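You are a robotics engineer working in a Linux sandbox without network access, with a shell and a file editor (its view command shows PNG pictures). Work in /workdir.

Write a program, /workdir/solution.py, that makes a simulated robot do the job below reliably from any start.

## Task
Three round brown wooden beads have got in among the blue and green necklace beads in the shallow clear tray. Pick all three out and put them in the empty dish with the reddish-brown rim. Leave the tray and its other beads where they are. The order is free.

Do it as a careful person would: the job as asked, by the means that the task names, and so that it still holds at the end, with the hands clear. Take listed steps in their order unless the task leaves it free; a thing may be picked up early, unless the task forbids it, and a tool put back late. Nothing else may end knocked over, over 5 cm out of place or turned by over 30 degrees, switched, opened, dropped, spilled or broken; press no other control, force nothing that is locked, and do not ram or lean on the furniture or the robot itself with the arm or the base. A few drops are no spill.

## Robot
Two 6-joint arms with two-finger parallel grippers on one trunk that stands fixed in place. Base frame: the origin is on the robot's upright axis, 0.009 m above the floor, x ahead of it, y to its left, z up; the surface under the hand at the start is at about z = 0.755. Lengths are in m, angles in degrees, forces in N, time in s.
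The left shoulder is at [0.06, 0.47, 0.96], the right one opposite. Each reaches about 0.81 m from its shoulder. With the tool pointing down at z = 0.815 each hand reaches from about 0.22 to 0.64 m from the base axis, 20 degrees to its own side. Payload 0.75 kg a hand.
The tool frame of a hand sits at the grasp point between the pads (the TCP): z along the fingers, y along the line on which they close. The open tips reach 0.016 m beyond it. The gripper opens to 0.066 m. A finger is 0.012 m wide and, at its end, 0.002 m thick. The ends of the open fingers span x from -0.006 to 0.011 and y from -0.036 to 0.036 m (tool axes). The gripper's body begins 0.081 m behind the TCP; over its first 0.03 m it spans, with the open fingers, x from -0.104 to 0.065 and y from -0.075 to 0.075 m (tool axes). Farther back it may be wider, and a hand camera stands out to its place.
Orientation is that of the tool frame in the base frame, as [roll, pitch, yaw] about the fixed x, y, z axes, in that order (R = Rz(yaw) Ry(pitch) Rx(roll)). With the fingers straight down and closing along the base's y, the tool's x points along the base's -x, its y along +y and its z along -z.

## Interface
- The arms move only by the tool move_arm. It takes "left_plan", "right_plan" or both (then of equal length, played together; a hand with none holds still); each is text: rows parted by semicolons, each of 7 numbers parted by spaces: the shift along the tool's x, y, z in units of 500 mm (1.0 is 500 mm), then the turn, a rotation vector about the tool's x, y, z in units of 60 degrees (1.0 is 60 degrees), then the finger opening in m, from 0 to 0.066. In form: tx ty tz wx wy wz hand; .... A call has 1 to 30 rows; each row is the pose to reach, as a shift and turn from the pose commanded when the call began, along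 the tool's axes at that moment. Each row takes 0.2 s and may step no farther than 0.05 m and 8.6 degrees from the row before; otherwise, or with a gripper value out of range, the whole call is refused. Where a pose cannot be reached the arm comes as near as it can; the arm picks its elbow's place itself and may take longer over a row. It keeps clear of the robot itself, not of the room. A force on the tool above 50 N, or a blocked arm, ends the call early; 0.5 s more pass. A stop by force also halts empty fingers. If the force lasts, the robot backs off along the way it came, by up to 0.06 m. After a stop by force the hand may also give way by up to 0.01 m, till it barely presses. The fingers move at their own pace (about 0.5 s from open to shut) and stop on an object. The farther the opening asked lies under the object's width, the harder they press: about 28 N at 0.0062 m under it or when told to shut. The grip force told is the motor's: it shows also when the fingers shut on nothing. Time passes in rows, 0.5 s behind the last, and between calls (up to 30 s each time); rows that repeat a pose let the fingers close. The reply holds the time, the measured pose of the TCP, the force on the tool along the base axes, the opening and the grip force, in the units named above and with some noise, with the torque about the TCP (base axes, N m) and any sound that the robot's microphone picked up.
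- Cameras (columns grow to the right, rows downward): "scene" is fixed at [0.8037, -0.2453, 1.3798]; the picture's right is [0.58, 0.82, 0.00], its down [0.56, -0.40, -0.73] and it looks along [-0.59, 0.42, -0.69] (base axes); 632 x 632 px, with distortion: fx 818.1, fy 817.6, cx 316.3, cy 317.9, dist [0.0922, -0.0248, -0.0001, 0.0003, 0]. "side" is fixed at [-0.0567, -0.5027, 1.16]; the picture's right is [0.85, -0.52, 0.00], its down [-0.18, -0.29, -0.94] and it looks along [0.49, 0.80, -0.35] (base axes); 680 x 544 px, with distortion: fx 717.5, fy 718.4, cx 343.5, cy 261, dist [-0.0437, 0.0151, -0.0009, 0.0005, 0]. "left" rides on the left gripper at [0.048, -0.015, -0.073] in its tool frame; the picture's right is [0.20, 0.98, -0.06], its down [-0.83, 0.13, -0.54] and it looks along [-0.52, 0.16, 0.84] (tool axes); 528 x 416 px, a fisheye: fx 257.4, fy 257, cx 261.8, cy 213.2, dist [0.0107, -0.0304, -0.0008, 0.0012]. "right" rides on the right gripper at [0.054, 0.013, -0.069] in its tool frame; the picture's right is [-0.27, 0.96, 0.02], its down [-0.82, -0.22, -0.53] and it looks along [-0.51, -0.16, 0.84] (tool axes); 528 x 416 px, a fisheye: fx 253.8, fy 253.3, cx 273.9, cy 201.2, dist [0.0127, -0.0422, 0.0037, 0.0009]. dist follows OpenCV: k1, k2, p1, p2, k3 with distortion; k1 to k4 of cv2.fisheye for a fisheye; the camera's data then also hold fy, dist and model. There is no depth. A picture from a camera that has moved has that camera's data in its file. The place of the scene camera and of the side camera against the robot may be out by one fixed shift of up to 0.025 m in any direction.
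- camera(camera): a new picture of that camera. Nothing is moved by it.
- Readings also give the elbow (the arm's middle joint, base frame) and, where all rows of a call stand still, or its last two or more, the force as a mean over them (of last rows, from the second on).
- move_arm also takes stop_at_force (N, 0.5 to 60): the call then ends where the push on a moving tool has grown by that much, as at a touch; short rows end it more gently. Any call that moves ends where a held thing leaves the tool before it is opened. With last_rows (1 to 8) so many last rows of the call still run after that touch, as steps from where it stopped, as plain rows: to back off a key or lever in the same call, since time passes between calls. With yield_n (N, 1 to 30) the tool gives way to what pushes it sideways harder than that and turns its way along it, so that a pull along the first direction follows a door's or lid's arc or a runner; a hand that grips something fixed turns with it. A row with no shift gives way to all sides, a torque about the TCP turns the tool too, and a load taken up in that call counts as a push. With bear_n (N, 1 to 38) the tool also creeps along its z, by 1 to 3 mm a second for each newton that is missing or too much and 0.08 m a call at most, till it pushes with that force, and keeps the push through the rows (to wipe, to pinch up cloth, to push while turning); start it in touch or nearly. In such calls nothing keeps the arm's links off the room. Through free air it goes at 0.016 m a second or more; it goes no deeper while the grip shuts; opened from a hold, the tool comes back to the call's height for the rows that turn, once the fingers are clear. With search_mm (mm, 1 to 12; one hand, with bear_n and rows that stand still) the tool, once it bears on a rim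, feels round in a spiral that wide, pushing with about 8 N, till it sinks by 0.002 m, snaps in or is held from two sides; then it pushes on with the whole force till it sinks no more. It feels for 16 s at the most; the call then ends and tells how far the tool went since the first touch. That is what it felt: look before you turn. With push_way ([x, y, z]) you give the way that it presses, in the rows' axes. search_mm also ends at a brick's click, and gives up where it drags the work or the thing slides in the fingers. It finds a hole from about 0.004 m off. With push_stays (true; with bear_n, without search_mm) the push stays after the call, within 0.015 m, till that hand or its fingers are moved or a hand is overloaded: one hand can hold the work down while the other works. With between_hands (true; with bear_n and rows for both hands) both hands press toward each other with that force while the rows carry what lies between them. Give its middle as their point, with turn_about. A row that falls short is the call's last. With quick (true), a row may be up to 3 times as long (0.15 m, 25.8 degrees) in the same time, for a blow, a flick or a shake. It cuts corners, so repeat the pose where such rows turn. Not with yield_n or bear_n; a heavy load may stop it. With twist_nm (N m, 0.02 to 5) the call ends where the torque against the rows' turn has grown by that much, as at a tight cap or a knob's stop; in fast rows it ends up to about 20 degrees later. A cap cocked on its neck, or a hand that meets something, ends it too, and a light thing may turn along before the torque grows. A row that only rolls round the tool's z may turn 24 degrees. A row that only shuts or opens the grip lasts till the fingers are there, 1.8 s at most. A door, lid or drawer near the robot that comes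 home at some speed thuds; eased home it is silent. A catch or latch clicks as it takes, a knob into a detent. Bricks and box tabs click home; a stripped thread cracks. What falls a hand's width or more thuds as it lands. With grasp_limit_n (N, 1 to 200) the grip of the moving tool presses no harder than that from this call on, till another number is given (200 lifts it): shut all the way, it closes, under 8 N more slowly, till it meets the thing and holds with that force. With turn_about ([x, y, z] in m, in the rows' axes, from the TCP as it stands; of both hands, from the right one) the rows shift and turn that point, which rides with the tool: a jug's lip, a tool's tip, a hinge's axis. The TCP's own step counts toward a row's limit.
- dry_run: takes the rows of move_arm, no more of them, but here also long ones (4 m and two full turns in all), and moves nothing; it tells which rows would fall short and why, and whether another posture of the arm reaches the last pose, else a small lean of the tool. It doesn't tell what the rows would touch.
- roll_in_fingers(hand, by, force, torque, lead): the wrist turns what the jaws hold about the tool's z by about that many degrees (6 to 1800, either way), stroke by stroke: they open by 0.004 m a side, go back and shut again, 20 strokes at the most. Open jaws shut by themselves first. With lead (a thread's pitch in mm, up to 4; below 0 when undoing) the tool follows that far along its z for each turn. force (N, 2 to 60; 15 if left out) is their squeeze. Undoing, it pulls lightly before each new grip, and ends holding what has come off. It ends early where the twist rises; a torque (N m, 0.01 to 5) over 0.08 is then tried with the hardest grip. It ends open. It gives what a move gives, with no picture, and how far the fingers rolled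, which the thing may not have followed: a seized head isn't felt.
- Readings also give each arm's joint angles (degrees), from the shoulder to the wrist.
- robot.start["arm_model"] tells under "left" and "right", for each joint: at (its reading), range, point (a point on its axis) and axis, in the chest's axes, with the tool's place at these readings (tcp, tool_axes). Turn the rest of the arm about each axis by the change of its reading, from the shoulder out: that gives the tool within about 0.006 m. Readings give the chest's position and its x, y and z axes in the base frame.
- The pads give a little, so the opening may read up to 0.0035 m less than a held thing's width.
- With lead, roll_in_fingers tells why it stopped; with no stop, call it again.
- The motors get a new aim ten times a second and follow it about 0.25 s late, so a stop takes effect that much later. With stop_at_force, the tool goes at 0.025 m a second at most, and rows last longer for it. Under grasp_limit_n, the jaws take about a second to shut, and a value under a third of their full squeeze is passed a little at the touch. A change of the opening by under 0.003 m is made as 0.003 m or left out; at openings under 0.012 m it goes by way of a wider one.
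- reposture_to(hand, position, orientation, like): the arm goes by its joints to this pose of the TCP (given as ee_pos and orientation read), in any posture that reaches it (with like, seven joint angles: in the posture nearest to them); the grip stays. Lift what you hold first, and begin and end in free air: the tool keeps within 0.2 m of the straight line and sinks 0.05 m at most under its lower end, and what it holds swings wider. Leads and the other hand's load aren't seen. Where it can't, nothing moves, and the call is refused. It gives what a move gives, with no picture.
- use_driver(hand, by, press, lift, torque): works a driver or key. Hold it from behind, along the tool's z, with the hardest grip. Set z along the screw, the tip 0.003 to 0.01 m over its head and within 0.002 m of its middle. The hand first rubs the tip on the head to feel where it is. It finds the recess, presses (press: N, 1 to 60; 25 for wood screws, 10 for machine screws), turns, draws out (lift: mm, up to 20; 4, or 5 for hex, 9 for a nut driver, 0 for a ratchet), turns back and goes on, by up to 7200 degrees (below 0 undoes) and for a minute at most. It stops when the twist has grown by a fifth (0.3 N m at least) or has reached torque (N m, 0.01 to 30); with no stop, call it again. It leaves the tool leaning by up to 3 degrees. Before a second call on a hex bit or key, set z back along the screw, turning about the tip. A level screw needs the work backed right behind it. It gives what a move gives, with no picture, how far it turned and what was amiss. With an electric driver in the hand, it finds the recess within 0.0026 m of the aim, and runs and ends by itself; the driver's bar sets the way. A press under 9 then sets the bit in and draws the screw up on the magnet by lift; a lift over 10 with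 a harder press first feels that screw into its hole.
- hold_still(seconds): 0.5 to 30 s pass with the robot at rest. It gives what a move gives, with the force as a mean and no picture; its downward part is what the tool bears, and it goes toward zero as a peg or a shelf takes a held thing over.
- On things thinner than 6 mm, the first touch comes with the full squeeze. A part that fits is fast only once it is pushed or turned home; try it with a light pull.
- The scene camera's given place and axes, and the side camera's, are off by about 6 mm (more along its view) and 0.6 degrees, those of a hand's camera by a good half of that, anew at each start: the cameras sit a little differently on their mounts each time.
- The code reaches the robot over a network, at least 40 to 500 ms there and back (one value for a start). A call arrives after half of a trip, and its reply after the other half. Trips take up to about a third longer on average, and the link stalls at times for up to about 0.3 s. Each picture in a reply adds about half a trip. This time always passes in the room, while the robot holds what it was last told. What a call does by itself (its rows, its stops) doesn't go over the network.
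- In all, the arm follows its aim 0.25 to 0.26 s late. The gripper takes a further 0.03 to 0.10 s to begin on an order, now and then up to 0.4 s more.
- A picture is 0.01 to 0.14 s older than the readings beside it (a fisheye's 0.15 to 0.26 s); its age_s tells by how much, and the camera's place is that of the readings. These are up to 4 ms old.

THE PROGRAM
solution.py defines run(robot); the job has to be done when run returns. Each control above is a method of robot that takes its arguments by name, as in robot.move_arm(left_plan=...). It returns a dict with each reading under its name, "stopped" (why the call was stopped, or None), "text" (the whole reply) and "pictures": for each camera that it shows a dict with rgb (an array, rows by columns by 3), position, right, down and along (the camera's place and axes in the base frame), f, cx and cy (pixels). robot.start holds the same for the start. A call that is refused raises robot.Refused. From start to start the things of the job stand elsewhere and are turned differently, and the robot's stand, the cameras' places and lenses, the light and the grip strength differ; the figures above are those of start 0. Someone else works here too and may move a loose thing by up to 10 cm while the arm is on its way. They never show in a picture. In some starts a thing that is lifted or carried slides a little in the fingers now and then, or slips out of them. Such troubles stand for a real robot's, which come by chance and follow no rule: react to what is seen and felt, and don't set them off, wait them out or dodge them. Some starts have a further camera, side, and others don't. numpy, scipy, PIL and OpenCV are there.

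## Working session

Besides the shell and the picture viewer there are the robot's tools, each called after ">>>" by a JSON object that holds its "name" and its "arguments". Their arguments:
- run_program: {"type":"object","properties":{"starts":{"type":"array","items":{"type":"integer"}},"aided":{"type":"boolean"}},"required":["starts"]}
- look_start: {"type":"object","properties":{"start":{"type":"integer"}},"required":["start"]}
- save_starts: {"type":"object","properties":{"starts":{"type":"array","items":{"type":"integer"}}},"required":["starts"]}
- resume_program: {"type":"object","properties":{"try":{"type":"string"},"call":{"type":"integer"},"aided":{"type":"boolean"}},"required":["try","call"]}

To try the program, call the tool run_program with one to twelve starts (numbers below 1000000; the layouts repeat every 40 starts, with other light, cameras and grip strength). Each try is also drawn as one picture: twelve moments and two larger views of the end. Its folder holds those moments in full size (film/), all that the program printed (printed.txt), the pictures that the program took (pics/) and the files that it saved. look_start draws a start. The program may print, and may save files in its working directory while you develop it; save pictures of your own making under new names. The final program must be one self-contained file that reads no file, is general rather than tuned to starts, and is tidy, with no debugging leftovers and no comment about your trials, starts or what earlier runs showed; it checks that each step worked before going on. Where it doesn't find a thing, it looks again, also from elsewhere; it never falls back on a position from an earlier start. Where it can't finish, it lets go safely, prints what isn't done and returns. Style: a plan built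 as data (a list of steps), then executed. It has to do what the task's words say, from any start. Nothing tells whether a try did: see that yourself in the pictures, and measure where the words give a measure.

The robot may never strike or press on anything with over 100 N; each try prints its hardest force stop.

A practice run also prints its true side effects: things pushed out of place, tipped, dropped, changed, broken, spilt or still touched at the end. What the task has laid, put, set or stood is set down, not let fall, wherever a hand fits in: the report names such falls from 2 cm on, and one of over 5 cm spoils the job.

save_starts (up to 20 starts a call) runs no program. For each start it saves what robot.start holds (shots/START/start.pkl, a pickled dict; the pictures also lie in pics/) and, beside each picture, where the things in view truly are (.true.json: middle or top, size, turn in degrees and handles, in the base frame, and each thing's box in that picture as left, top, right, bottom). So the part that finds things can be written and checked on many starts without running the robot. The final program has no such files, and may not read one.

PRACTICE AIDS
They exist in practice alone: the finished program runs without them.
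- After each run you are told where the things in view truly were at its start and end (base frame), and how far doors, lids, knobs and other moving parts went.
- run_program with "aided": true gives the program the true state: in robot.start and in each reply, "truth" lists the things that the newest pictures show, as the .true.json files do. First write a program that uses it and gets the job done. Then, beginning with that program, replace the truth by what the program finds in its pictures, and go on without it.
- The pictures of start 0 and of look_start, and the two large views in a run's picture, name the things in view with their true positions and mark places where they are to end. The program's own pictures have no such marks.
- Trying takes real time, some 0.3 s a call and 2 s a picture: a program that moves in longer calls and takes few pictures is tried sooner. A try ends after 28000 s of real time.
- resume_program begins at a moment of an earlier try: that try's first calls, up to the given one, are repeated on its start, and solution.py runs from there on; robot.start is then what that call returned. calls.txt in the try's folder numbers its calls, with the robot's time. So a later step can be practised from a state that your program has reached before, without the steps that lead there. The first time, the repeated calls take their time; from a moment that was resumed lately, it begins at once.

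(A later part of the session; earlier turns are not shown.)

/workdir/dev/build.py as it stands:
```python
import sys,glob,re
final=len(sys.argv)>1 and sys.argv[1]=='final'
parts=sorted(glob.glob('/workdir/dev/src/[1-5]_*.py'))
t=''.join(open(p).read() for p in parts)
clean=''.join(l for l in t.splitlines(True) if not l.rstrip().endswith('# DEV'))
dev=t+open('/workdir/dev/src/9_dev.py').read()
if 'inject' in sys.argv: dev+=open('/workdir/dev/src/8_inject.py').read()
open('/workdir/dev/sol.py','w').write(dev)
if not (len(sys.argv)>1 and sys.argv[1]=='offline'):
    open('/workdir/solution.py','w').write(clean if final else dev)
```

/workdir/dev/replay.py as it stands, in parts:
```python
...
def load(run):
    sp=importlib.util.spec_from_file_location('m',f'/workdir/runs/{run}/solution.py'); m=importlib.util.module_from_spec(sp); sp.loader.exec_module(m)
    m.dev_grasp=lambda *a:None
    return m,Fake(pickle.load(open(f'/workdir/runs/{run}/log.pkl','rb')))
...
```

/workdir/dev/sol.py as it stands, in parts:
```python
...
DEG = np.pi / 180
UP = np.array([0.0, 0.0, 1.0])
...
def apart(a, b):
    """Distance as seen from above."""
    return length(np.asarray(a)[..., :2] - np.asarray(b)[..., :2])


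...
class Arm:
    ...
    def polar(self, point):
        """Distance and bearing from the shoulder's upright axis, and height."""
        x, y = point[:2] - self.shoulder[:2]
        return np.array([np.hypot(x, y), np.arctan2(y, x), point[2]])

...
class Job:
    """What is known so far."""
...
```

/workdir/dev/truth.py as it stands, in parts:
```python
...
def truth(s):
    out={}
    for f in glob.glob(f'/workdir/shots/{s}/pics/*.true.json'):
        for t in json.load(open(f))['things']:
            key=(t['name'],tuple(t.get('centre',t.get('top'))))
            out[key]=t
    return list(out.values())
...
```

```bash
cd /workdir; ls runs/011_start64 | head -30; cat dev/dbg.sh; cat dev/src/9_dev.py; grep -v "^  lower\|sight" runs/011_start64/debug.txt | cut -c1-220 | head -120
```

```text
calls.txt
debug.txt
film
film.png
log.pkl
pics
printed.txt
solution.py
survey1.jpg
survey2.jpg
survey3.jpg
survey4.jpg
survey5.jpg
#!/bin/bash
# condensed debug log
grep -v "^ring\|^ \[\|^sightings\|^nearby\|^in dish\|^== [clgs]" /workdir/runs/$1/debug.txt | sed 's/^ *sight \[[^]]*\] *//; s/^ *sight \[[^]]*\] *//; s/ att .*//; s/np.float64//g; s/Ring(middle=array//' | cut -c1-130 | awk '/  lower/{printf "%s ", $NF; next} /^standoff/{sub("standoff ",""); sub(" miss",""); gsub("  *"," "); printf "%s ", $0; next} {print}'


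# ---------------------------------------------------------------- DEV
import pickle, time, traceback
np.set_printoptions(precision=4, suppress=True, linewidth=220)
DEV = dict(n=0, misses=[], calls=0)


def dev_miss(name, miss):
    DEV["misses"].append(f"{DEV['calls']} {name}: {str(miss)[:70]}")


def dev_grasp(job, grasps):
    g = job.grasp
    for x in grasps:
        if x: print("grasp cost %.2f" % x.cost, job.arm.attitude(Pose(x.bead, x.axes)) / DEG, x.offset * 1e3, "open %.1f" % (x.opening * 1e3))
    p = (g.bead - g.axes @ g.offset)[None]
    others = balls([b for b in job.beads if length(b - g.bead) > 1e-6], job.width / 2)
    print("room", [round(float(finger_room(p, g.axes[None], (job.width, g.opening), o)[0]) * 1e3, 1) for o in [*job.obstacles, others]])
    cell, span, ims = 0.0004, 0.085, []
    mid = job.group + TRAY_RIM * UP
    def px(q): return tuple(int(round(v)) for v in (np.asarray(q)[:2] - mid[:2] + span) / cell)
    for v in job.views:
        im = np.clip(sample(v.rgb, v.map_pixels(mid, span, cell)) * 200, 0, 255).astype(np.uint8)[:, :, ::-1].copy()
        for c in job.tray.corners: cv2.circle(im, px(c), 3, (0, 0, 255), 1)
        for c in tray_rim(job.tray)[::5]: cv2.circle(im, px(c), 1, (0, 0, 255), -1)
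        for b in job.obstacles[1]:
            cv2.circle(im, px(v.on_level(unit(b[:3] - v.place), mid[2])), int(b[3] / cell), (255, 0, 255), 1)
        for s in (-1, 1):
            a, b = [p[0] + g.axes @ (np.array([x, s * g.opening / 2, TIP_Z]) - PINCH) for x in TIP_X]
            cv2.line(im, px(a), px(b), (0, 160, 0), 2)
        ims.append(im[::-1])
    DEV["n"] += 1
    cv2.imwrite(f"survey{DEV['n']}.jpg", np.hstack(ims))


class Recorder:
    def __init__(self, robot):
        self.robot, self.start, self.Refused, self.log = robot, robot.start, robot.Refused, [("start", None, robot.start)]
        self.time = 0

    def move_arm(self, **kw):
        r = self.robot.move_arm(**kw)
        self.log.append(("move", kw, r))
        self.time = r["time_s"]; DEV["calls"] = len(self.log) - 1
        extra = [l for l in r["text"].split("\n") if not l.startswith(("time_s", "left", "right", "chest"))]
        if extra or r["stopped"]:
            print("!! call", len(self.log) - 1, r["stopped"], extra)
            if not r["stopped"]: DEV["misses"].append(f"call {len(self.log) - 1}: {str(extra)[:100]}")
        return r

    def camera(self, **kw):
        r = self.robot.camera(**kw)
        self.log.append(("cam", kw, r))
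        return r


real_run = run


def run(robot):
    import contextlib, io
    rec, out = Recorder(robot), io.StringIO()
    try:
        with contextlib.redirect_stdout(out):
            real_run(rec)
    except Exception:
        print(traceback.format_exc())
    open("debug.txt", "w").write(out.getvalue())
    print(out.getvalue().splitlines()[-1])
    pickle.dump(rec.log, open("log.pkl", "wb"))
    print("SUMMARY calls", len(rec.log), "time", rec.time, "cpu %.0f" % time.process_time(), DEV["misses"])
== locate 0
rings [(array([ 0.29 , -0.158,  0.731]), 0.77), (array([ 0.322, -0.184,  0.731]), 0.45), (array([ 0.294, -0.116,  0.731]), 0.2), (array([ 0.288, -0.174,  0.731]), 0.31)]
group [0.4432 0.0968 0.716 ] dish Ring(middle=array([ 0.29 , -0.158,  0.731]), radius=np.float64(0.052399999999999995), score=0.7744109034538269)
== choose the arm 0
arm left [np.float64(0.14), np.float64(0.35)]
== calibrate 1
nearby [0.4616 0.1034 0.68  ]
nearby [0.4562 0.1004 0.688 ]
finger fits [[ 0.4295 -0.4629 -1.3314  2.0463 -0.444  -1.4453]
 [ 0.4487 -0.4285 -1.3518  2.1538 -0.7029 -1.1253]]
fit [[0.4271 0.0833 0.7026]
 [0.4654 0.1162 0.7024]
 [0.4572 0.0682 0.7024]] w 17.09 [ 0.     -0.7835  0.4665  2.2485 -0.8808  1.3881] [ 0.0606 -0.1719 -0.023 ] scatter 0.16
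== inspect the dish 16
ring Ring(middle=array([ 0.293 , -0.17  ,  0.7175]), radius=np.float64(0.05119999999999998), score=0.7164715528488159)
ring Ring(middle=array([ 0.291 , -0.171 ,  0.7175]), radius=np.float64(0.05119999999999998), score=0.7624001502990723)
dish [ 0.2926 -0.173   0.7134] scatter 0.26
in dish Ring(middle=array([ 0.2926, -0.173 ,  0.7134]), radius=np.float64(0.052480516601331885), score=0.9354338645935059) []
== survey 20
nearby [0.4497 0.0888 0.7025]
fit [[0.427  0.0835 0.703 ]
 [0.457  0.0684 0.7029]
 [0.4652 0.1164 0.7031]] w 16.96 [ 0.     -0.7835  0.4665  2.2485 -0.8808  1.3881] [ 0.0606 -0.1719 -0.023 ] scatter 0.19
tray score 0.50 small 13
== choose a grasp 28
grasp cost 0.97 [  8. -12. -30.] [0. 0. 0.] open 20.4
grasp cost 0.52 [ 12. -12.  60.] [0. 0. 0.] open 25.0
grasp cost 0.57 [-8. 18. 70.] [0. 0. 0.] open 22.6
room [1.7, 1.9, 5.2]
== close in 28
== grip 38
gap 16.4
== lift 40
== carry 42
ring Ring(middle=array([ 0.2941, -0.1745,  0.7134]), radius=np.float64(0.05299999999999998), score=0.4942020773887634)
== lower 47
!! call 782 stopped in row 5 (left hand): the force on the tool passed its limit at 50 N (the readings are from after the stop); the commanded pose is now the measured one ['stops so far: 1, the hardest at 50 N', 'stoppe
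lower: stopped in row 5 (left hand): the force on the tool passed its limit at 50 N (the readings are from after the stop); the commanded pose is now the measured one
== recover 782
== inspect the dish 782
!! call 783 None ['stops so far: 1, the hardest at 50 N']
ring Ring(middle=array([ 0.2936, -0.1735,  0.7134]), radius=0.044, score=0.0)
inspect the dish: the hand camera does not see the dish
== recover 783
== locate 783
!! call 785 None ['stops so far: 1, the hardest at 50 N']
!! call 786 None ['stops so far: 1, the hardest at 50 N']
!! call 787 None ['stops so far: 1, the hardest at 50 N']
rings [(array([ 0.29 , -0.158,  0.718]), 0.8), (array([ 0.27 , -0.234,  0.718]), 0.28), (array([ 0.288, -0.172,  0.718]), 0.28), (array([0.5  , 0.   , 0.718]), 0.0)]
group [0.4372 0.1139 0.703 ] dish Ring(middle=array([ 0.29 , -0.158,  0.718]), radius=np.float64(0.052399999999999995), score=0.7986726760864258)
== choose the arm 787
arm left [np.float64(-0.14), np.float64(0.56)]
!! call 792 None ['stops so far: 1, the hardest at 50 N']
== inspect the dish 792
!! call 793 None ['stops so far: 1, the hardest at 50 N']
ring Ring(middle=array([ 0.29 , -0.158,  0.718]), radius=0.044, score=0.0)
inspect the dish: the hand camera does not see the dish
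== recover 793
== locate 793
!! call 795 None ['stops so far: 1, the hardest at 50 N']
!! call 796 None ['stops so far: 1, the hardest at 50 N']
!! call 797 None ['stops so far: 1, the hardest at 50 N']
rings [(array([ 0.29 , -0.158,  0.718]), 0.81), (array([ 0.306, -0.208,  0.718]), 0.43), (array([ 0.288, -0.172,  0.718]), 0.28), (array([0.5  , 0.   , 0.718]), 0.0)]
group [0.4371 0.1142 0.703 ] dish Ring(middle=array([ 0.29 , -0.158,  0.718]), radius=np.float64(0.052399999999999995), score=0.8114757537841797)
== choose the arm 797
arm left [np.float64(-0.14), np.float64(0.56)]
!! call 802 None ['stops so far: 1, the hardest at 50 N']
== inspect the dish 802
!! call 803 None ['stops so far: 1, the hardest at 50 N']
ring Ring(middle=array([ 0.29 , -0.158,  0.718]), radius=0.044, score=0.0)
inspect the dish: the hand camera does not see the dish
== recover 803
== locate 803
!! call 805 None ['stops so far: 1, the hardest at 50 N']
!! call 806 None ['stops so far: 1, the hardest at 50 N']
!! call 807 None ['stops so far: 1, the hardest at 50 N']
rings [(array([ 0.29 , -0.158,  0.718]), 0.8), (array([ 0.276, -0.77 ,  0.718]), 0.06), (array([ 0.288, -0.172,  0.718]), 0.28), (array([0.5  , 0.   , 0.718]), 0.0)]
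group [0.4371 0.1143 0.703 ] dish Ring(middle=array([ 0.29 , -0.158,  0.718]), radius=np.float64(0.052399999999999995), score=0.7980349063873291)
== choose the arm 807
arm left [np.float64(-0.14), np.float64(0.56)]
!! call 812 None ['stops so far: 1, the hardest at 50 N']
== inspect the dish 812
!! call 813 None ['stops so far: 1, the hardest at 50 N']
ring Ring(middle=array([ 0.29 , -0.158,  0.718]), radius=0.044, score=0.0)
inspect the dish: the hand camera does not see the dish
== recover 813
== locate 813
!! call 815 None ['stops so far: 1, the hardest at 50 N']
!! call 816 None ['stops so far: 1, the hardest at 50 N']
!! call 817 None ['stops so far: 1, the hardest at 50 N']
rings [(array([ 0.29 , -0.158,  0.718]), 0.8), (array([0.698, 0.218, 0.718]), 0.14), (array([ 0.288, -0.172,  0.718]), 0.29), (array([0.5  , 0.   , 0.718]), 0.0)]
group [0.4372 0.1136 0.703 ] dish Ring(middle=array([ 0.29 , -0.158,  0.718]), radius=np.float64(0.052399999999999995), score=0.7990466356277466)
== choose the arm 817
arm left [np.float64(-0.14), np.float64(0.51)]
!! call 822 None ['stops so far: 1, the hardest at 50 N']
== inspect the dish 822
!! call 823 None ['stops so far: 1, the hardest at 50 N']
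ring Ring(middle=array([ 0.29 , -0.158,  0.718]), radius=0.044, score=0.0)
inspect the dish: the hand camera does not see the dish
== recover 823
== locate 823
!! call 825 None ['stops so far: 1, the hardest at 50 N']
!! call 826 None ['stops so far: 1, the hardest at 50 N']
!! call 827 None ['stops so far: 1, the hardest at 50 N']
rings [(array([ 0.29 , -0.158,  0.718]), 0.78), (array([ 0.268, -0.236,  0.718]), 0.23), (array([ 0.288, -0.174,  0.718]), 0.27), (array([0.5  , 0.   , 0.718]), 0.0)]
group [0.4373 0.1136 0.703 ] dish Ring(middle=array([ 0.29 , -0.158,  0.718]), radius=np.float64(0.053599999999999995), score=0.7808484435081482)
== choose the arm 827
arm left [np.float64(-0.14), np.float64(0.51)]
!! call 832 None ['stops so far: 1, the hardest at 50 N']
== inspect the dish 832
!! call 833 None ['stops so far: 1, the hardest at 50 N']
ring Ring(middle=array([ 0.29 , -0.173,  0.718]), radius=np.float64(0.05119999999999998), score=0.5180332064628601)
!! call 835 None ['stops so far: 1, the hardest at 50 N']
ring Ring(middle=array([ 0.29  , -0.1695,  0.718 ]), radius=np.float64(0.05119999999999998), score=0.5583289861679077)
dish [ 0.2926 -0.1733  0.7131] scatter 0.20
in dish Ring(middle=array([ 0.2926, -0.1733,  0.7131]), radius=np.float64(0.05237406293903218), score=0.7434475421905518) []
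== carry 835
!! call 837 None ['stops so far: 1, the hardest at 50 N']
!! call 838 None ['stops so far: 1, the hardest at 50 N']
ring Ring(middle=array([ 0.2926, -0.1733,  0.7131]), radius=np.float64(0.05299999999999998), score=0.46154552698135376)
```

View /workdir/runs/011_start64/film.png

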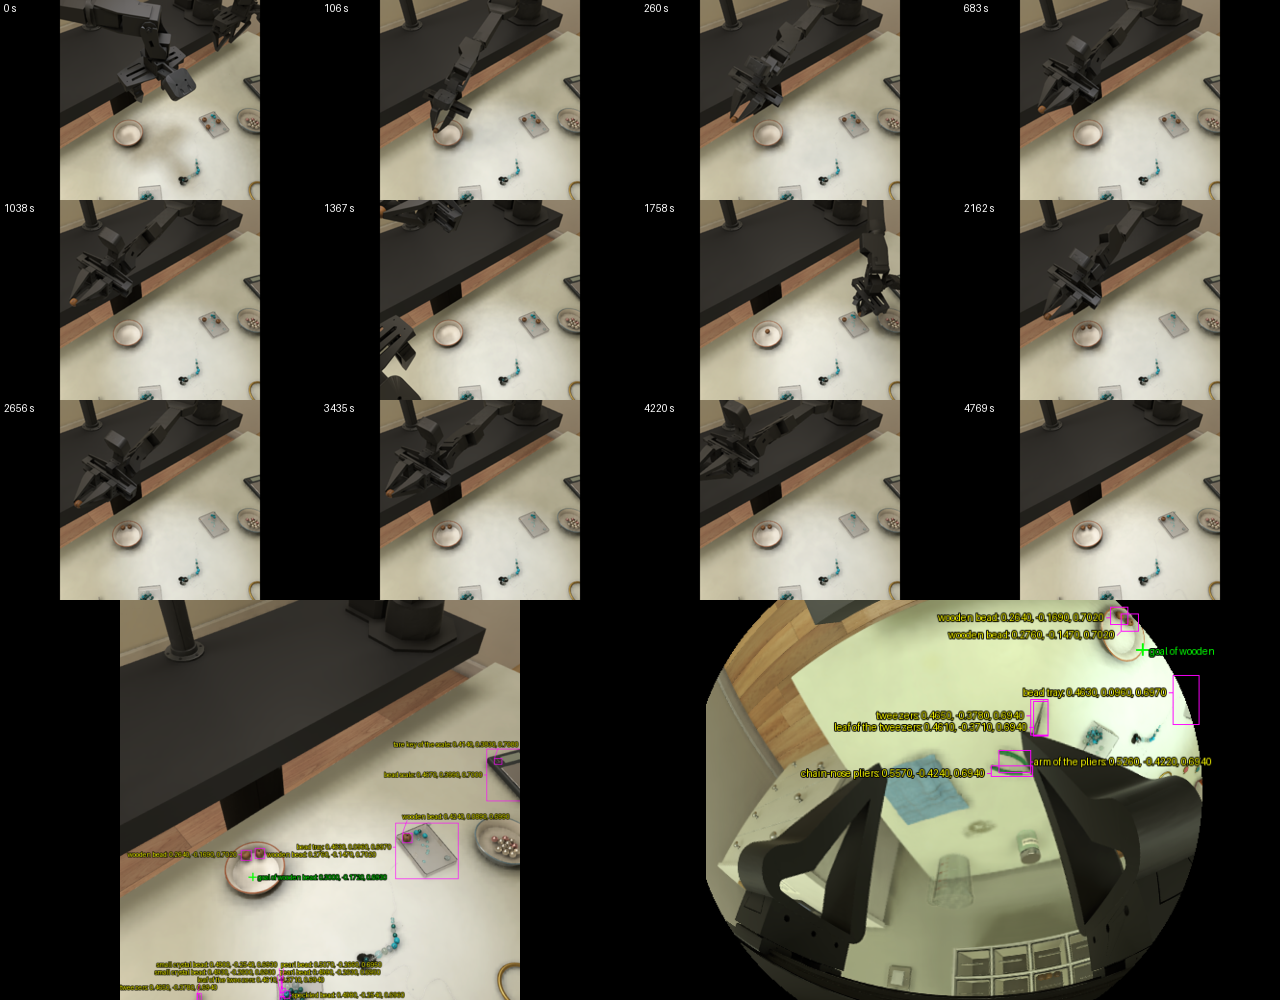

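```bash
cd /workdir; cat dev/t_j3.py; cat dev/jl.py; grep "^  lower" runs/011_start64/debug.txt | head -760 | awk '{printf "%s ", $2}' | fold -w 200 | head -30; cat runs/011_start64/printed.txt | cut -c1-300
```

```text
from jl import *
np.set_printoptions(formatter={'float':lambda v:'%6.1f'%v},linewidth=250)
o=joint_log(sys.argv[1])
for p,c in zip(o,o[1:]):
    if c['gap']>0: continue
    a=c['arm']
    print('%3d'%c['i'],'t%.0f n%2d'%(c['t'],len(c['aims'])),'pos',a.forward(c['q']).place*1e3,'dq',(c['q']-p['q'])[:5]/DEG,'lead',(c['aim']-c['q'])[1:5]/DEG,'F',c['f'])
    if len(c['aims'])>14: print('      aim z',np.array([a.forward(x).place[2] for x in c['aims']][::2])*1e3)
import pickle,types,sys
from sol import *
def joint_log(run):
    L=pickle.load(open(f'/workdir/runs/{run}/log.pkl','rb')); st=L[0][2]
    arms={h:Arm(types.SimpleNamespace(start=st),h) for h in ('left','right')}
    out=[]
    for i,(k,kw,r) in enumerate(L):
        if k=='move':
            h='left' if 'left_plan' in kw else 'right'; a=arms[h]
            rows=np.array([[float(v) for v in x.split()] for x in kw[h+'_plan'].split(';')]); o=a.forward(a.aim); aims=[]
            for row in rows:
                a.aim=a.inverse(Pose(o.place+o.axes@row[:3]*.5,o.axes@turn(row[3:6]*60*DEG)),a.aim); aims.append(a.aim)
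            q=a.inverse(Pose(np.array(r[h+'_ee_pos']),Rotation.from_euler('xyz',r[h+'_orientation'],degrees=True).as_matrix()),np.radians(r[h+'_joint angles'])[JOINTS])
            out.append(dict(i=i,h=h,aims=np.array(aims),aim=a.aim,q=q,qc=None,gap=rows[-1,6],t=r['time_s'],f=np.array(r.get(h+'_mean force',r[h+'_contact_force'])),tq=np.array(r[h+'_ft_torque']),arm=a))
            if r['stopped']: a.aim=q
        elif k=='cam' and out and kw['camera']==out[-1]['h']:
            a=arms[kw['camera']]; v=View(r['pictures'][kw['camera']]); ax=v.axes@a.told_mount.axes.T
            out[-1]['qc']=a.inverse(Pose(v.place-ax@a.told_mount.place,ax),out[-1]['q'])
    return out
if __name__=='__main__':
    np.set_printoptions(formatter={'float':lambda v:'%6.2f'%v},linewidth=250)
    o=joint_log(sys.argv[1]); lo,hi=int(sys.argv[2]),int(sys.argv[3])
    for p,c in zip(o,o[1:]):
        if not lo<=c['i']<=hi or p['h']!=c['h']: continue
        q0=p['q'] if p['qc'] is None else p['qc']; q1=c['q'] if c['qc'] is None else c['qc']
        print('%3d'%c['i'],'daim',(c['aim']-p['aim'])[:5]/DEG,'dq',(q1-q0)[:5]/DEG,'lead',(c['aim']-q1)/DEG,'creep',(q1-c['q'])[:5]/DEG)
69.7 68.8 72.6 78.3 79.5 88.3 92.6 100.7 105.4 105.5 113.8 115.8 115.8 115.8 111.4 111.4 111.7 111.9 112.1 112.4 112.7 113.7 116.0 116.1 114.9 115.2 116.1 116.5 116.0 116.4 114.0 114.0 114.8 114.7 114
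.2 114.3 116.1 119.6 125.9 127.8 128.7 130.8 135.4 136.9 138.2 138.3 145.5 150.8 151.1 154.3 159.4 160.1 166.0 169.9 167.9 164.2 163.4 162.7 164.1 163.9 157.9 155.9 156.8 163.3 163.3 162.1 162.8 163.1
 164.2 160.5 161.2 158.6 154.9 154.9 152.5 154.4 156.6 158.3 158.0 164.0 168.6 170.1 173.5 179.0 184.6 193.8 202.5 205.1 218.8 226.7 231.2 228.3 228.4 224.2 220.6 225.9 229.0 226.7 224.8 222.8 220.6 2
20.5 221.1 221.9 221.0 220.6 220.8 219.5 219.9 213.7 213.7 207.8 207.7 206.0 204.5 204.9 204.8 200.5 201.4 205.4 210.4 214.0 222.6 226.4 235.3 250.3 261.5 269.9 292.6 267.2 327.5 301.6 302.2 296.7 298
.5 295.3 289.7 286.9 284.9 280.2 287.5 285.5 285.9 285.0 282.6 276.7 268.5 268.6 269.5 272.6 269.7 268.3 262.1 266.8 267.3 267.3 265.1 265.2 257.4 256.3 253.9 253.2 253.2 254.2 249.3 246.9 246.0 241.7
 241.7 241.8 235.3 234.7 231.6 229.5 225.8 221.8 219.4 216.9 217.1 212.9 212.0 210.3 207.1 206.6 200.7 197.7 196.3 191.6 191.6 189.7 187.1 185.0 180.9 181.4 185.9 186.5 184.0 186.5 189.9 193.6 197.5 2
02.9 208.5 211.8 212.9 215.0 218.7 221.2 227.7 227.3 231.2 234.9 239.0 250.3 259.9 267.4 271.9 296.1 292.5 306.8 348.3 328.4 335.5 339.8 341.2 339.4 352.0 343.0 330.9 330.5 332.9 329.3 324.4 321.4 321
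.3 321.0 318.9 313.5 311.5 307.8 303.9 304.0 297.9 296.5 296.7 293.2 293.3 290.8 290.7 288.9 287.3 281.8 281.6 279.1 279.1 278.7 272.4 272.3 267.7 266.3 262.4 262.5 263.1 263.2 260.3 257.0 256.2 257.9
 257.6 257.6 253.7 253.7 254.4 255.5 255.2 248.6 243.6 244.2 240.2 240.1 238.1 235.5 231.2 229.6 227.7 223.7 222.9 220.2 218.0 212.6 210.3 208.4 208.8 206.7 200.1 198.3 196.8 195.0 191.7 187.7 186.2 1
86.0 183.5 177.5 173.4 173.2 174.7 174.8 176.4 179.1 183.4 186.1 187.3 187.8 194.7 197.0 198.5 206.5 207.2 207.4 214.0 214.4 218.6 225.6 225.4 226.5 230.5 231.3 239.2 242.9 243.8 243.9 243.5 243.7 243
.9 246.5 259.3 268.1 258.7 261.3 271.8 277.7 275.7 274.3 274.0 282.2 283.3 289.7 289.5 289.6 289.4 290.6 291.6 291.5 291.3 290.8 296.9 296.7 297.9 297.9 298.0 298.0 298.0 298.0 298.0 301.8 301.9 302.3
 302.3 305.4 298.4 298.4 298.5 298.7 298.7 298.7 298.7 298.4 298.5 289.5 289.5 289.5 288.9 296.3 296.1 293.2 292.2 292.2 295.8 295.5 295.5 294.9 294.9 294.0 294.0 294.3 296.4 296.5 296.7 296.7 296.7 2
96.6 296.6 296.6 296.6 293.4 292.1 291.6 291.1 297.5 297.5 297.5 297.5 298.9 300.1 300.1 299.4 299.3 299.1 299.1 299.1 299.1 299.1 299.1 302.1 302.1 302.4 302.4 302.4 302.4 301.1 301.1 300.3 300.6 301
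.0 301.6 301.2 301.3 301.3 301.5 301.1 296.4 291.2 291.1 291.1 291.2 291.2 292.1 295.5 300.5 301.2 300.6 300.6 299.4 298.7 297.8 286.9 290.1 298.4 298.9 298.9 303.5 303.0 291.2 291.0 291.0 290.7 299.8
 300.5 300.2 300.1 300.1 300.3 300.4 300.3 295.4 297.9 297.9 297.9 298.2 298.2 298.1 297.8 297.5 297.4 298.5 298.5 298.7 299.0 299.0 299.0 299.2 300.3 300.3 300.5 300.4 300.3 300.4 290.3 301.3 301.4 3
01.4 304.7 306.7 308.2 308.2 300.4 300.3 301.4 302.6 302.5 302.4 302.4 304.8 305.2 305.9 304.1 301.6 301.6 301.2 300.8 300.8 300.4 299.9 299.9 294.8 294.5 294.5 294.5 294.5 294.6 294.6 294.5 294.5 295
.4 299.3 300.1 300.1 300.1 300.2 300.2 300.4 296.2 295.6 295.6 300.7 300.7 305.1 305.7 304.3 302.1 307.1 306.7 306.6 306.6 306.6 306.6 306.6 306.6 306.2 306.2 306.3 302.4 302.2 302.1 301.8 301.8 301.8
 301.9 301.9 301.9 302.1 300.5 300.2 300.2 300.2 300.2 300.3 301.5 301.6 301.6 301.6 301.7 301.7 301.8 301.8 301.8 301.5 301.5 301.6 301.6 301.6 301.6 302.5 302.7 302.6 301.0 300.6 300.6 300.3 300.2 3
02.1 312.1 316.0 315.7 318.0 318.0 318.1 318.0 320.2 320.2 320.2 318.7 318.4 316.6 319.5 319.2 313.8 314.1 314.0 314.0 314.0 314.0 317.7 317.7 316.6 314.6 314.3 314.2 314.2 314.3 314.2 314.2 314.8 314
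.7 316.9 316.7 316.4 316.8 316.0 316.8 317.2 317.9 317.8 317.8 317.9 317.9 320.8 320.7 321.6 321.7 321.4 320.4 320.8 330.8 329.9 333.6 335.8 339.3 339.3 339.2 339.2 339.2 339.2 339.0 340.1 341.9 341.8
 344.7 344.4 346.1 346.0 350.2 352.3 355.1 355.1 363.2 367.0 366.7 373.1 373.1 382.0 387.8 390.6 394.6 394.6 398.1 409.5 410.6 414.6 424.8 428.7 439.1 444.2 451.5 451.5 454.5 454.7 457.4 460.3 460.6 4
71.8 474.1 476.6 474.4 474.0 482.4 499.3 496.7 495.1 495.2 495.2 493.3 493.2 487.9 477.8 482.3 480.8 481.2 484.0 505.0 501.6 500.8 500.8 499.0 498.8 497.5 497.0 494.8 493.9 495.0 494.8 56.0 56.5 56.5 
59.2 60.1 66.6 67.5 67.9 63.2 59.8 57.5 59.5 54.5 54.3 52.5 47.0 48.8 48.9 49.1 48.2 48.2 48.6 48.8 49.3 55.2 57.5 58.8 57.9 Not done: 1 of the wooden beads are not in the dish.
SUMMARY calls 2824 time 4769.0 cpu 45 ['782 lower: stopped in row 5 (left hand): the force on the tool passed its limit a', "call 783: ['stops so far: 1, the hardest at 50 N']", '783 inspect the dish: the hand camera does not see the dish', "call 785: ['stops so far: 1, the hardest at 50 N']", "call
```

```bash
cd /workdir/dev; python build.py offline; cat > t64.py <<'E'
import pickle,sys,numpy as np
L=pickle.load(open('/workdir/runs/011_start64/log.pkl','rb'))
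small=L[:120]
pickle.dump(small,open('/tmp/l64.pkl','wb'))
for i in range(16,62):
    k,kw,r=L[i]
    if k=='move':
        print(i,r['time_s'],len(kw['left_plan'].split(';')),r['left_ee_pos'],r['left_orientation'],r['left_joint angles'],'elb',r['left_elbow'],'F',r.get('left_mean force',r['left_contact_force']))
print(L[48][2]['text'])
print(L[0][2]['arm_model']['left'])
E
python t64.py; sed -n 44,52p ../runs/011_start64/calls.txt | cut -c1-300
```

```text
16 32.3 14 [0.4497, 0.0987, 0.7793] [176.5, 2.2, 76.7] [43.6, 47.0, 0.0, 71.4, 0.1, 57.5, -59.8] elb [0.248, 0.2911, 1.121] F [16.3, -16.48, -5.98]
18 36.8 17 [0.2944, -0.1186, 0.8016] [170.5, 12.9, 62.1] [67.1, 59.2, 0.0, 44.1, 4.3, 61.3, -51.3] elb [0.172, 0.205, 1.063] F [-11.61, 29.21, 1.72]
20 42.7 24 [0.297, -0.1304, 0.8033] [-164.1, 10.6, 154.0] [66.8, 60.2, 0.0, 42.3, 6.1, 59.4, 37.0] elb [0.1741, 0.2029, 1.0573] F [1.92, -4.61, -1.4]
22 47.5 18 [0.4491, 0.0961, 0.8275] [178.4, 3.4, 133.4] [44.4, 43.3, 0.0, 68.4, -1.7, 65.0, -1.5] elb [0.2382, 0.2961, 1.138] F [16.01, -16.42, -5.74]
24 51.6 15 [0.4518, 0.1026, 0.7828] [-179.3, 3.3, -176.8] [43.9, 47.3, 0.0, 70.0, -2.3, 60.0, 48.0] elb [0.248, 0.2891, 1.1199] F [3.48, -3.42, 4.97]
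26 55.6 15 [0.4505, 0.0962, 0.7844] [178.2, 2.5, 133.0] [44.4, 48.0, 0.0, 68.3, -1.9, 61.2, -1.7] elb [0.248, 0.2859, 1.1171] F [-11.97, 13.02, 2.11]
28 59.6 15 [0.4492, 0.0963, 0.7856] [176.1, 0.2, 83.2] [44.7, 47.2, 0.0, 69.5, -2.6, 60.1, -50.9] elb [0.2449, 0.2871, 1.1199] F [17.25, -16.43, -5.9]
30 63.5 8 [0.4543, 0.0897, 0.754] [175.9, 14.3, 71.2] [39.7, 48.9, 0.0, 74.6, 15.8, 48.5, -78.3] elb [0.2639, 0.301, 1.1119] F [2.68, -3.06, 4.54]
32 65.5 5 [0.4561, 0.0856, 0.7388] [174.5, 14.6, 71.3] [40.0, 50.6, 0.0, 74.6, 16.1, 45.3, -78.4] elb [0.266, 0.2972, 1.104] F [2.12, -0.91, 4.99]
34 67.5 5 [0.4566, 0.079, 0.723] [174.9, 14.4, 71.3] [40.6, 53.5, 0.0, 72.1, 16.0, 45.2, -77.9] elb [0.2701, 0.2899, 1.0902] F [-12.52, 12.28, 6.31]
36 69.5 5 [0.4565, 0.077, 0.7141] [174.7, 14.3, 70.9] [40.8, 54.8, 0.0, 71.3, 16.0, 44.7, -78.2] elb [0.272, 0.2881, 1.084] F [-12.91, 11.44, 6.72]
38 71.4 5 [0.4575, 0.0743, 0.7093] [174.9, 14.5, 71.0] [40.8, 55.9, 0.0, 70.1, 16.3, 44.8, -78.2] elb [0.2729, 0.286, 1.079] F [-12.53, 11.4, 6.25]
40 73.4 2 [0.4568, 0.0737, 0.7091] [175.0, 14.6, 71.1] [40.9, 56.0, 0.0, 70.1, 16.5, 44.8, -78.2] elb [0.2731, 0.2851, 1.0779] F [-12.8, 11.77, 6.51]
41 75.5 7 [0.4563, 0.0748, 0.7277] [175.4, 14.2, 71.0] [40.9, 53.8, 0.0, 70.4, 15.5, 47.2, -77.3] elb [0.2689, 0.289, 1.0889] F [15.4, -13.12, -10.33]
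42 77.6 7 [0.4609, 0.0735, 0.7521] [176.4, -0.5, 72.2] [45.4, 56.0, 0.0, 59.1, -2.4, 62.0, -61.4] elb [0.258, 0.269, 1.079] F [-16.02, 17.2, 3.75]
43 80.3 10 [0.4417, 0.0199, 0.7502] [172.9, 5.2, 81.7] [50.0, 57.8, 0.0, 56.2, -1.1, 57.3, -47.5] elb [0.2441, 0.2508, 1.0692] F [-13.78, 17.07, 4.94]
44 82.9 10 [0.4149, -0.0308, 0.7475] [172.3, 12.6, 91.2] [54.5, 59.4, 0.0, 54.4, 0.8, 51.5, -33.9] elb [0.2278, 0.2351, 1.0619] F [-13.11, 19.12, 5.33]
45 85.6 10 [0.3851, -0.0843, 0.7479] [175.1, 20.5, 101.4] [58.9, 62.3, 0.0, 49.8, 2.9, 47.1, -20.4] elb [0.2109, 0.2191, 1.0471] F [-12.11, 21.18, 5.08]
46 88.5 11 [0.3461, -0.1314, 0.7438] [-177.7, 26.5, 112.6] [63.4, 65.6, 0.0, 45.5, 6.0, 42.9, -8.0] elb [0.1939, 0.2039, 1.0302] F [-10.05, 21.47, 6.1]
47 91.4 11 [0.3007, -0.1792, 0.7492] [-167.6, 31.1, 125.3] [68.1, 68.5, 0.0, 40.7, 8.6, 38.3, 4.7] elb [0.172, 0.191, 1.0152] F [-10.19, 26.91, 7.09]
49 94.3 8 [0.3064, -0.1967, 0.7682] [-166.3, 35.7, 125.9] [68.2, 69.3, 0.0, 37.1, 8.8, 36.4, 4.4] elb [0.1721, 0.19, 1.01] F [-12.66, 30.4, 5.67]
50 96.0 5 [0.3065, -0.1992, 0.7727] [-166.1, 36.1, 125.8] [68.3, 69.3, 0.0, 36.3, 9.2, 36.8, 3.9] elb [0.1721, 0.19, 1.01] F [-4.26, 10.45, 3.91]
51 97.6 5 [0.3072, -0.2, 0.7717] [-165.9, 36.8, 126.0] [68.3, 69.3, 0.0, 36.9, 9.2, 35.5, 3.9] elb [0.172, 0.1898, 1.0109] F [8.97, -20.7, -2.13]
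52 99.3 5 [0.3077, -0.2014, 0.7755] [-165.9, 36.8, 126.0] [68.3, 69.3, 0.0, 36.0, 9.1, 36.3, 4.0] elb [0.172, 0.19, 1.01] F [-5.05, 14.52, -0.85]
53 101.0 5 [0.3087, -0.204, 0.7811] [-165.6, 37.4, 126.3] [68.3, 69.3, 0.0, 35.2, 9.0, 36.5, 4.3] elb [0.172, 0.19, 1.01] F [-0.25, 0.22, -1.84]
54 102.7 5 [0.3089, -0.2051, 0.7823] [-165.8, 37.8, 125.8] [68.3, 69.3, 0.0, 35.1, 9.2, 36.2, 3.7] elb [0.172, 0.19, 1.01] F [7.7, -16.89, -7.0]
55 104.4 5 [0.31, -0.2088, 0.7909] [-165.2, 38.8, 126.3] [68.3, 69.2, 0.0, 34.2, 9.3, 36.2, 3.7] elb [0.172, 0.1901, 1.011] F [-2.43, 5.66, -6.77]
56 106.1 5 [0.3102, -0.2105, 0.7951] [-165.1, 39.0, 126.2] [68.3, 69.2, 0.0, 33.4, 9.3, 36.8, 3.7] elb [0.172, 0.1901, 1.011] F [3.84, -8.94, -7.66]
57 107.8 5 [0.3117, -0.2128, 0.8031] [-164.9, 40.0, 126.4] [68.3, 68.7, 0.0, 33.3, 9.2, 36.4, 3.7] elb [0.1709, 0.19, 1.0138] F [-1.14, 1.54, -7.12]
58 109.5 5 [0.3125, -0.215, 0.8077] [-164.7, 40.5, 126.5] [68.3, 68.7, 0.0, 32.7, 9.2, 36.5, 3.7] elb [0.1709, 0.19, 1.0138] F [5.14, -11.49, -6.28]
59 111.1 5 [0.3124, -0.2151, 0.8078] [-164.7, 40.5, 126.5] [68.3, 68.7, 0.0, 32.6, 9.2, 36.5, 3.7] elb [0.171, 0.19, 1.0129] F [0.31, 0.49, -7.04]
60 112.8 5 [0.3135, -0.2185, 0.8159] [-164.1, 41.7, 126.9] [68.3, 68.5, 0.0, 32.0, 9.5, 36.1, 3.6] elb [0.171, 0.19, 1.014] F [-3.87, 8.41, -6.07]
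61 114.5 5 [0.3136, -0.2192, 0.8178] [-164.0, 41.9, 126.9] [68.3, 68.5, 0.0, 31.8, 9.5, 36.1, 3.6] elb [0.171, 0.19, 1.014] F [5.88, -13.76, -5.56]
taken
{'at': [42.68, 16.68, 0.01, 84.5, -0.07, 79.6, 42.58], 'range': [[-175.0, 175.0], [-104.0, 70.0], [0.0, 0.0], [2.0, 178.0], [-175.0, 175.0], [-105.0, 126.0], [-175.0, 175.0]], 'point': [[0.06, 0.47, -0.0481], [0.06, 0.47, 0.0], [0.06, 0.47, 0.0], [0.1652, 0.3729, 0.2703], [0.3095, 0.2399, 0.2315], [0.3816, 0.1734, 0.2121], [0.3806, 0.1745, 0.1073]], 'axis': [[0.0, 0.0, -1.0], [0.6779, 0.7351, 0.0], [0.0, 0.0, 0.0], [0.6779, 0.7351, 0.0], [-0.7211, 0.6651, 0.194], [0.6781, 0.7349, 0.0012], [0.0092, -0.0102, 0.9999]], 'slides': [False, False, False, False, False, False, False], 'tcp': [0.3798, 0.1755, 0.0124], 'tool_axes': [[-1.0, 0.0013, 0.0084], [0.0014, 0.9999, 0.0102], [-0.0084, 0.0102, -0.9999]]}
44 82.9 s move_arm
45 85.6 s move_arm
46 88.5 s move_arm
47 91.4 s move_arm
48 91.8 s camera
49 94.3 s move_arm
50 96.0 s move_arm
51 97.6 s move_arm
52 99.3 s move_arm
```

```bash
cd /workdir/dev; cat truth.py; cat t_reach.py; ls ../shots | tr '\n' ' '; cat ../shots/24/pics/*scene.true.json | head -c 1500
```

```text
import json,glob,pickle,numpy as np
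def truth(s):
    out={}
    for f in glob.glob(f'/workdir/shots/{s}/pics/*.true.json'):
        for t in json.load(open(f))['things']:
            key=(t['name'],tuple(t.get('centre',t.get('top'))))
            out[key]=t
    return list(out.values())
if __name__=='__main__':
  import sys
  for s in range(int(sys.argv[1]),int(sys.argv[2])):
    T=truth(s); st=pickle.load(open(f'shots/{s}/start.pkl','rb'))
    b=[t for t in T if t['name']=='wooden bead']; tr=[t for t in T if t['name']=='bead tray'][0]; d=[t for t in T if t['name']=='sorting dish'][0]
    a=np.radians(tr['yaw']);R=np.array([[np.cos(a),np.sin(a)],[-np.sin(a),np.cos(a)]])
    print(s,'tray',tr['centre'],tr['size'],tr['yaw'],'dish',d['top'],d['size'],'bead',b[0]['size'][0],[list(map(int,np.round(1000*R@(np.array(x['centre'][:2])-tr['centre'][:2])))) for x in b],'L',st['left_ee_pos'],'R',st['right_ee_pos'],'side' in st['pictures'])
import pickle,time,types
from sol import *
from truth import truth
np.set_printoptions(precision=0,suppress=True,linewidth=220)
for s in [1,2,4,7,9,11,14,18,21,24,28,30,32,35]:
    st=pickle.load(open(f'../shots/{s}/start.pkl','rb'));T=truth(s)
    B=np.array([t['centre'] for t in T if t['name']=='wooden bead']);D=[t for t in T if 'top' in t][0]; tr=[t for t in T if t['name']=='bead tray'][0]
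    job=Job(types.SimpleNamespace(start=st)); job.group=B.mean(0); w=tr['size'][0]/5.52
    dm=np.r_[D['top'][:2],job.group[2]+DISH_RIM]
    L=[[ (lambda p: 99 if p is None else a.attitude(p)[0]/DEG)(a.facing(x)) for x in (job.group,dm-.012*UP)] for a in job.arms]
    i=int(np.argmin([l[0]**2+.5*l[1]**2 for l in L])); arm=job.arms[i]
    R=turn(np.radians(tr['yaw'])*UP); c=np.r_[tr['centre'][:2],job.group[2]+TRAY_RIM]
    tray=Tray(c+(np.array([[-1,-1,0],[1,-1,0],[1,1,0],[-1,1,0]])*(np.r_[tr['size'][:2],0]-.001)/2)@R.T,1)
    out=[];t0=time.time()
    while len(B):
        gs=[best_grasp(arm,b,w,[wall_balls(tray_rim(tray)),balls(np.delete(B,k,0),w/2)]) for k,b in enumerate(B)]
        if not any(gs): out.append('NONE');break
        k=int(np.argmin([g.cost if g else 99 for g in gs]));g=gs[k];B=np.delete(B,k,0)
        p=(g.bead-g.axes@g.offset)[None]
        room=min(finger_room(p,g.axes[None],(w,g.opening),o)[0] for o in [wall_balls(tray_rim(tray)),balls(B,w/2)])
        out.append('%.2f %s r%.1f h%.0f'%(g.cost,arm.attitude(Pose(g.bead,g.axes))/DEG,room*1e3,1e3*arm.hand_room(g.bead,g.axes,g.bead[2])))
    print(s,np.array(L).ravel(),arm.hand[0],' | '.join(out),'%.1fs'%(time.time()-t0))
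0 1 10 11 12 13 14 15 16 17 18 19 2 20 21 22 23 24 25 26 27 28 29 3 30 31 32 33 34 35 36 37 38 39 4 5 6 7 8 9 {"time_s": 0.0, "things": [{"name": "wooden bead", "centre": [0.466, 0.123, 0.699], "size": [0.017, 0.017, 0.016], "yaw": -43.0, "tilt": 0, "foot_top_z": [0.691, 0.707], "box": [347, 242, 360, 256]}, {"name": "sorting dish", "top": [0.297, -0.168, 0.693], "size": [0.064, 0.064], "yaw": 177.0}, {"name": "wooden bead", "centre": [0.459, 0.075, 0.699], "size": [0.017, 0.017, 0.016], "yaw": -138.0, "tilt": 0, "foot_top_z": [0.691, 0.707], "box": [369, 267, 382, 280]}, {"name": "wooden bead", "centre": [0.429, 0.089, 0.699], "size": [0.017, 0.017, 0.016], "yaw": -158.0, "tilt": 0, "foot_top_z": [0.691, 0.707], "box": [343, 273, 356, 288]}, {"name": "bead tray", "centre": [0.464, 0.099, 0.697], "size": [0.094, 0.07, 0.014], "yaw": 166.0, "tilt": 0, "foot_top_z": [0.69, 0.704], "box": [320, 229, 410, 298]}, {"name": "sorting dish", "centre": [0.297, -0.168, 0.701], "size": [0.107, 0.104, 0.023], "yaw": 177.0, "tilt": 0, "foot_top_z": [0.69, 0.713], "box": [370, 441, 477, 542]}, {"name": "faceted bead", "centre": [0.497, -0.236, 0.695], "size": [0.011, 0.011, 0.008], "yaw": 40.0, "tilt": 0, "foot_top_z": [0.691, 0.699]}, {"name": "pearl bead", "centre": [0.506, -0.234, 0.695], "size": [0.008, 0.007, 0.007], "yaw": 77.0, "tilt": 0, "foot_top_z": [0.691, 0.699]}, {"name": "pearl bead", "centre": [0.498, -0.246, 0.695], "size": [0.008, 0.007, 0.007], "yaw": -98.0, "tilt": 0, "foot_top_z": [0.691, 0.699]}, {"name": "pearl bead", "centre": [0.505, -0.242, 0.695], "size": [0.008, 0.007, 0.
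```

```bash
cd /workdir/dev; cat > t_margin.py <<'E'
import pickle,types
from sol import *
from truth import truth
np.set_printoptions(precision=1,suppress=True,linewidth=220)
def margin(arm,p,minpitch):
    d,_,z=arm.polar(np.array(p)); z-=arm.shoulder[2]
    lean=np.arange(-20,70,0.5)*DEG
    h=d-arm.hand_length*np.sin(lean); v=z+arm.hand_length*np.cos(lean)
    L=np.hypot(h,v); fold=np.arccos(np.minimum(L/arm.links,1)); rise=np.arctan2(v,h)
    pitch=(rise-fold)+np.pi/2-lean
    q=70-(rise+fold-arm.least_rise+1.5*DEG)/DEG
    ok=(pitch>minpitch*DEG)&(fold>8*DEG)
    return (q[ok].min(),lean[ok][q[ok].argmin()]/DEG) if ok.any() else (99,0)
rows=[]
for s in range(40):
    st=pickle.load(open(f'../shots/{s}/start.pkl','rb'));T=truth(s)
    B=np.array([t['centre'] for t in T if t['name']=='wooden bead']);D=[t for t in T if 'top' in t][0]
    job=Job(types.SimpleNamespace(start=st))
    dm=np.array(D['top'])+.0085*UP
    o=[[max(margin(a,b,17)[0] for b in B),margin(a,dm,17)[0]] for a in job.arms]
    rows.append((min(map(max,o)),s,B.mean(0),dm,np.array(o).ravel(),job.arms[0].shoulder, [round(float(apart(x,a.shoulder)),2) for a in job.arms for x in (B.mean(0),dm)]))
for r in sorted(rows,key=lambda r:-r[0]): print('%.1f'%r[0],r[1],np.round(r[2]*1e3),np.round(r[3]*1e3),r[4],r[5]*1e3,r[6])
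print(job.arms[0].links,job.arms[0].hand_length,job.arms[0].pivots)
E
python t_margin.py
```

```text
65.0 24 [451.  96. 699.] [ 297. -168.  701.] [48.9 65.  73.  32.4] [ 59.9 470.  960.1] [0.54, 0.68, 0.69, 0.38]
63.3 2 [532.  14. 735.] [ 346. -179.  737.] [60.6 64.9 63.3 27.3] [ 60.  469.7 959.9] [0.66, 0.71, 0.68, 0.41]
62.4 35 [568.  44. 753.] [ 334. -184.  756.] [57.7 62.4 70.8 22.8] [ 59.9 469.9 960. ] [0.66, 0.71, 0.72, 0.4]
62.2 7 [739. 269. 809.] [482.  67. 812.] [62.2 35.4 99.  50.4] [ 60.1 470.1 960. ] [0.71, 0.58, 1.0, 0.68]
60.8 32 [540. 167. 736.] [ 374. -142.  738.] [46.4 60.8 99.  31.5] [ 60.1 469.9 960. ] [0.57, 0.69, 0.8, 0.45]
60.5 18 [449.  70. 735.] [ 279. -179.  737.] [44.9 60.5 60.5 23.5] [ 60.  470.1 960.1] [0.56, 0.69, 0.67, 0.36]
59.7 14 [485.  71. 768.] [ 326. -183.  770.] [43.2 59.7 62.3 19.4] [ 60.1 470.2 960.2] [0.58, 0.71, 0.69, 0.39]
58.7 21 [527. 111. 671.] [247.  51. 674.] [58.7 43.1 99.  51.9] [ 60.1 470.  960. ] [0.59, 0.46, 0.75, 0.55]
58.1 16 [490.   9. 707.] [359. -64. 709.] [58.1 53.4 61.6 41.2] [ 60.  470.1 960. ] [0.63, 0.61, 0.64, 0.5]
57.9 25 [517. -12. 735.] [296. -18. 738.] [59.3 40.7 57.9 37.2] [ 60. 470. 960.] [0.66, 0.54, 0.65, 0.51]
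56.8 4 [650. 100. 796.] [458. -67. 798.] [56.8 49.7 99.  35. ] [ 59.9 470.  960. ] [0.7, 0.67, 0.82, 0.57]
56.5 1 [461.  -5. 704.] [ 344. -180.  706.] [57.8 69.7 56.5 33.1] [ 60.1 470.  959.9] [0.62, 0.71, 0.61, 0.41]
56.2 33 [489. 146. 740.] [ 343. -130.  742.] [41.8 56.2 99.  29.6] [ 60.  469.8 960. ] [0.54, 0.66, 0.75, 0.44]
55.3 28 [453. -99. 800.] [562. 100. 802.] [55.3 42.2 34.4 68.1] [ 59.9 470.  960.1] [0.69, 0.62, 0.54, 0.76]
54.9 12 [413.  63. 739.] [ 314. -133.  741.] [42.2 54.9 55.  28. ] [ 59.9 470.  960.3] [0.54, 0.65, 0.64, 0.42]
54.1 10 [537. -34. 765.] [ 277. -135.  768.] [59.6 49.5 54.1 20.8] [ 59.9 470.2 960. ] [0.69, 0.64, 0.65, 0.4]
53.6 5 [519.  56. 754.] [ 289. -149.  756.] [49.6 53.6 66.1 22.4] [ 60.1 469.9 960. ] [0.62, 0.66, 0.7, 0.39]
53.2 26 [428. 106. 711.] [ 293. -100.  714.] [43.6 53.2 68.9 34.2] [ 60.  469.9 960. ] [0.52, 0.62, 0.68, 0.44]
52.4 9 [710. 173. 880.] [426. -44. 882.] [52.4 33.9 99.  23.5] [ 60.  470.1 960. ] [0.71, 0.63, 0.91, 0.56]
52.3 31 [572. 105. 748.] [ 323. -117.  752.] [52.3 51.8 99.  27.8] [ 60.1 470.2 959.9] [0.63, 0.64, 0.77, 0.44]
52.2 11 [539.  29. 834.] [ 462. -210.  835.] [45.4 99.  52.2 18.4] [ 59.9 469.8 960.1] [0.65, 0.79, 0.69, 0.48]
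49.4 19 [484. -29. 749.] [ 266. -188.  752.] [58.4 59.2 49.4 19.1] [ 59.9 470.  959.9] [0.66, 0.69, 0.61, 0.35]
48.4 30 [642. 109. 862.] [471.  36. 864.] [48.4 30.7 99.  39.1] [ 60.1 469.9 959.9] [0.68, 0.6, 0.82, 0.65]
48.4 20 [480.  54. 738.] [284. -95. 740.] [48.3 48.4 61.8 29.4] [ 60.  469.9 959.8] [0.59, 0.61, 0.67, 0.44]
47.3 0 [537.  95. 765.] [308.   3. 768.] [47.3 34.8 73.1 35.4] [ 60.  470.  960.1] [0.61, 0.53, 0.74, 0.53]
46.6 3 [489. 175. 721.] [279. -62. 724.] [44.  46.6 99.  34.8] [ 60.  469.9 960. ] [0.52, 0.58, 0.78, 0.46]
45.1 37 [458.  38. 765.] [319. -21. 768.] [45.1 37.9 53.7 33.6] [ 60. 470. 960.] [0.59, 0.56, 0.65, 0.52]
43.4 8 [336. 370. 658.] [324. 127. 662.] [37.7 43.4 99.  66.6] [ 59.8 470.  960. ] [0.29, 0.43, 0.88, 0.65]
43.1 34 [568.  49. 875.] [416. -26. 878.] [43.1 31.2 55.3 25. ] [ 59.9 469.9 960. ] [0.66, 0.61, 0.73, 0.57]
41.4 36 [382. 399. 673.] [300.  99. 676.] [35.8 41.4 99.  59.1] [ 60.  470.1 959.9] [0.33, 0.44, 0.93, 0.62]
37.0 29 [571. 112. 878.] [484. -22. 880.] [36.2 37.  99.  31.9] [ 60.  470.1 960.1] [0.62, 0.65, 0.77, 0.62]
36.6 17 [387. -69. 756.] [ 315. -242.  758.] [52.9 73.6 36.6 16.9] [ 60.1 470.1 960. ] [0.63, 0.76, 0.52, 0.34]
36.1 15 [433. 378. 678.] [343. 216. 680.] [36.1 34.4 99.  83.4] [ 60.  470.  960.2] [0.38, 0.38, 0.93, 0.74]
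33.4 6 [423. 412. 735.] [359.  90. 737.] [24.3 33.4 99.  52.6] [ 60.  470.1 960.1] [0.37, 0.48, 0.95, 0.63]
33.2 39 [ 671. -325.  788.] [ 430. -350.  790.] [99.  99.  33.2  1.6] [ 60.  470.  960.1] [1.0, 0.9, 0.63, 0.39]
32.7 13 [264. 114. 723.] [414. 388. 726.] [32.7 25.8 55.  99. ] [ 59.9 470.  960.2] [0.41, 0.36, 0.62, 0.93]
30.5 38 [272. 196. 706.] [401. 498. 708.] [30.5 28.  71.  99. ] [ 60.2 470.  960. ] [0.35, 0.34, 0.7, 1.03]
25.1 22 [402. 454. 745.] [328. 161. 747.] [20.9 25.1 99.  59.2] [ 60.  469.7 959.9] [0.34, 0.41, 0.99, 0.69]
23.2 23 [407. 437. 752.] [326. 174. 754.] [19.9 23.2 99.  60.2] [ 59.9 469.9 960.1] [0.35, 0.4, 0.97, 0.7]
8.5 27 [ 587. -460.  779.] [ 424. -426.  782.] [ 99.   99.    8.5 -11.2] [ 60.  470.2 960.1] [1.07, 0.97, 0.53, 0.37]
0.6058515074764439 0.21172676335433865 [[ 0.1  0.5  0.9]
 [ 0.1  0.5  1. ]
 [ 0.2  0.2  1.1]
 [ 0.2  0.1  1.2]
 [ 0.3 -0.   1.2]
 [ 0.3 -0.   1.1]]
```

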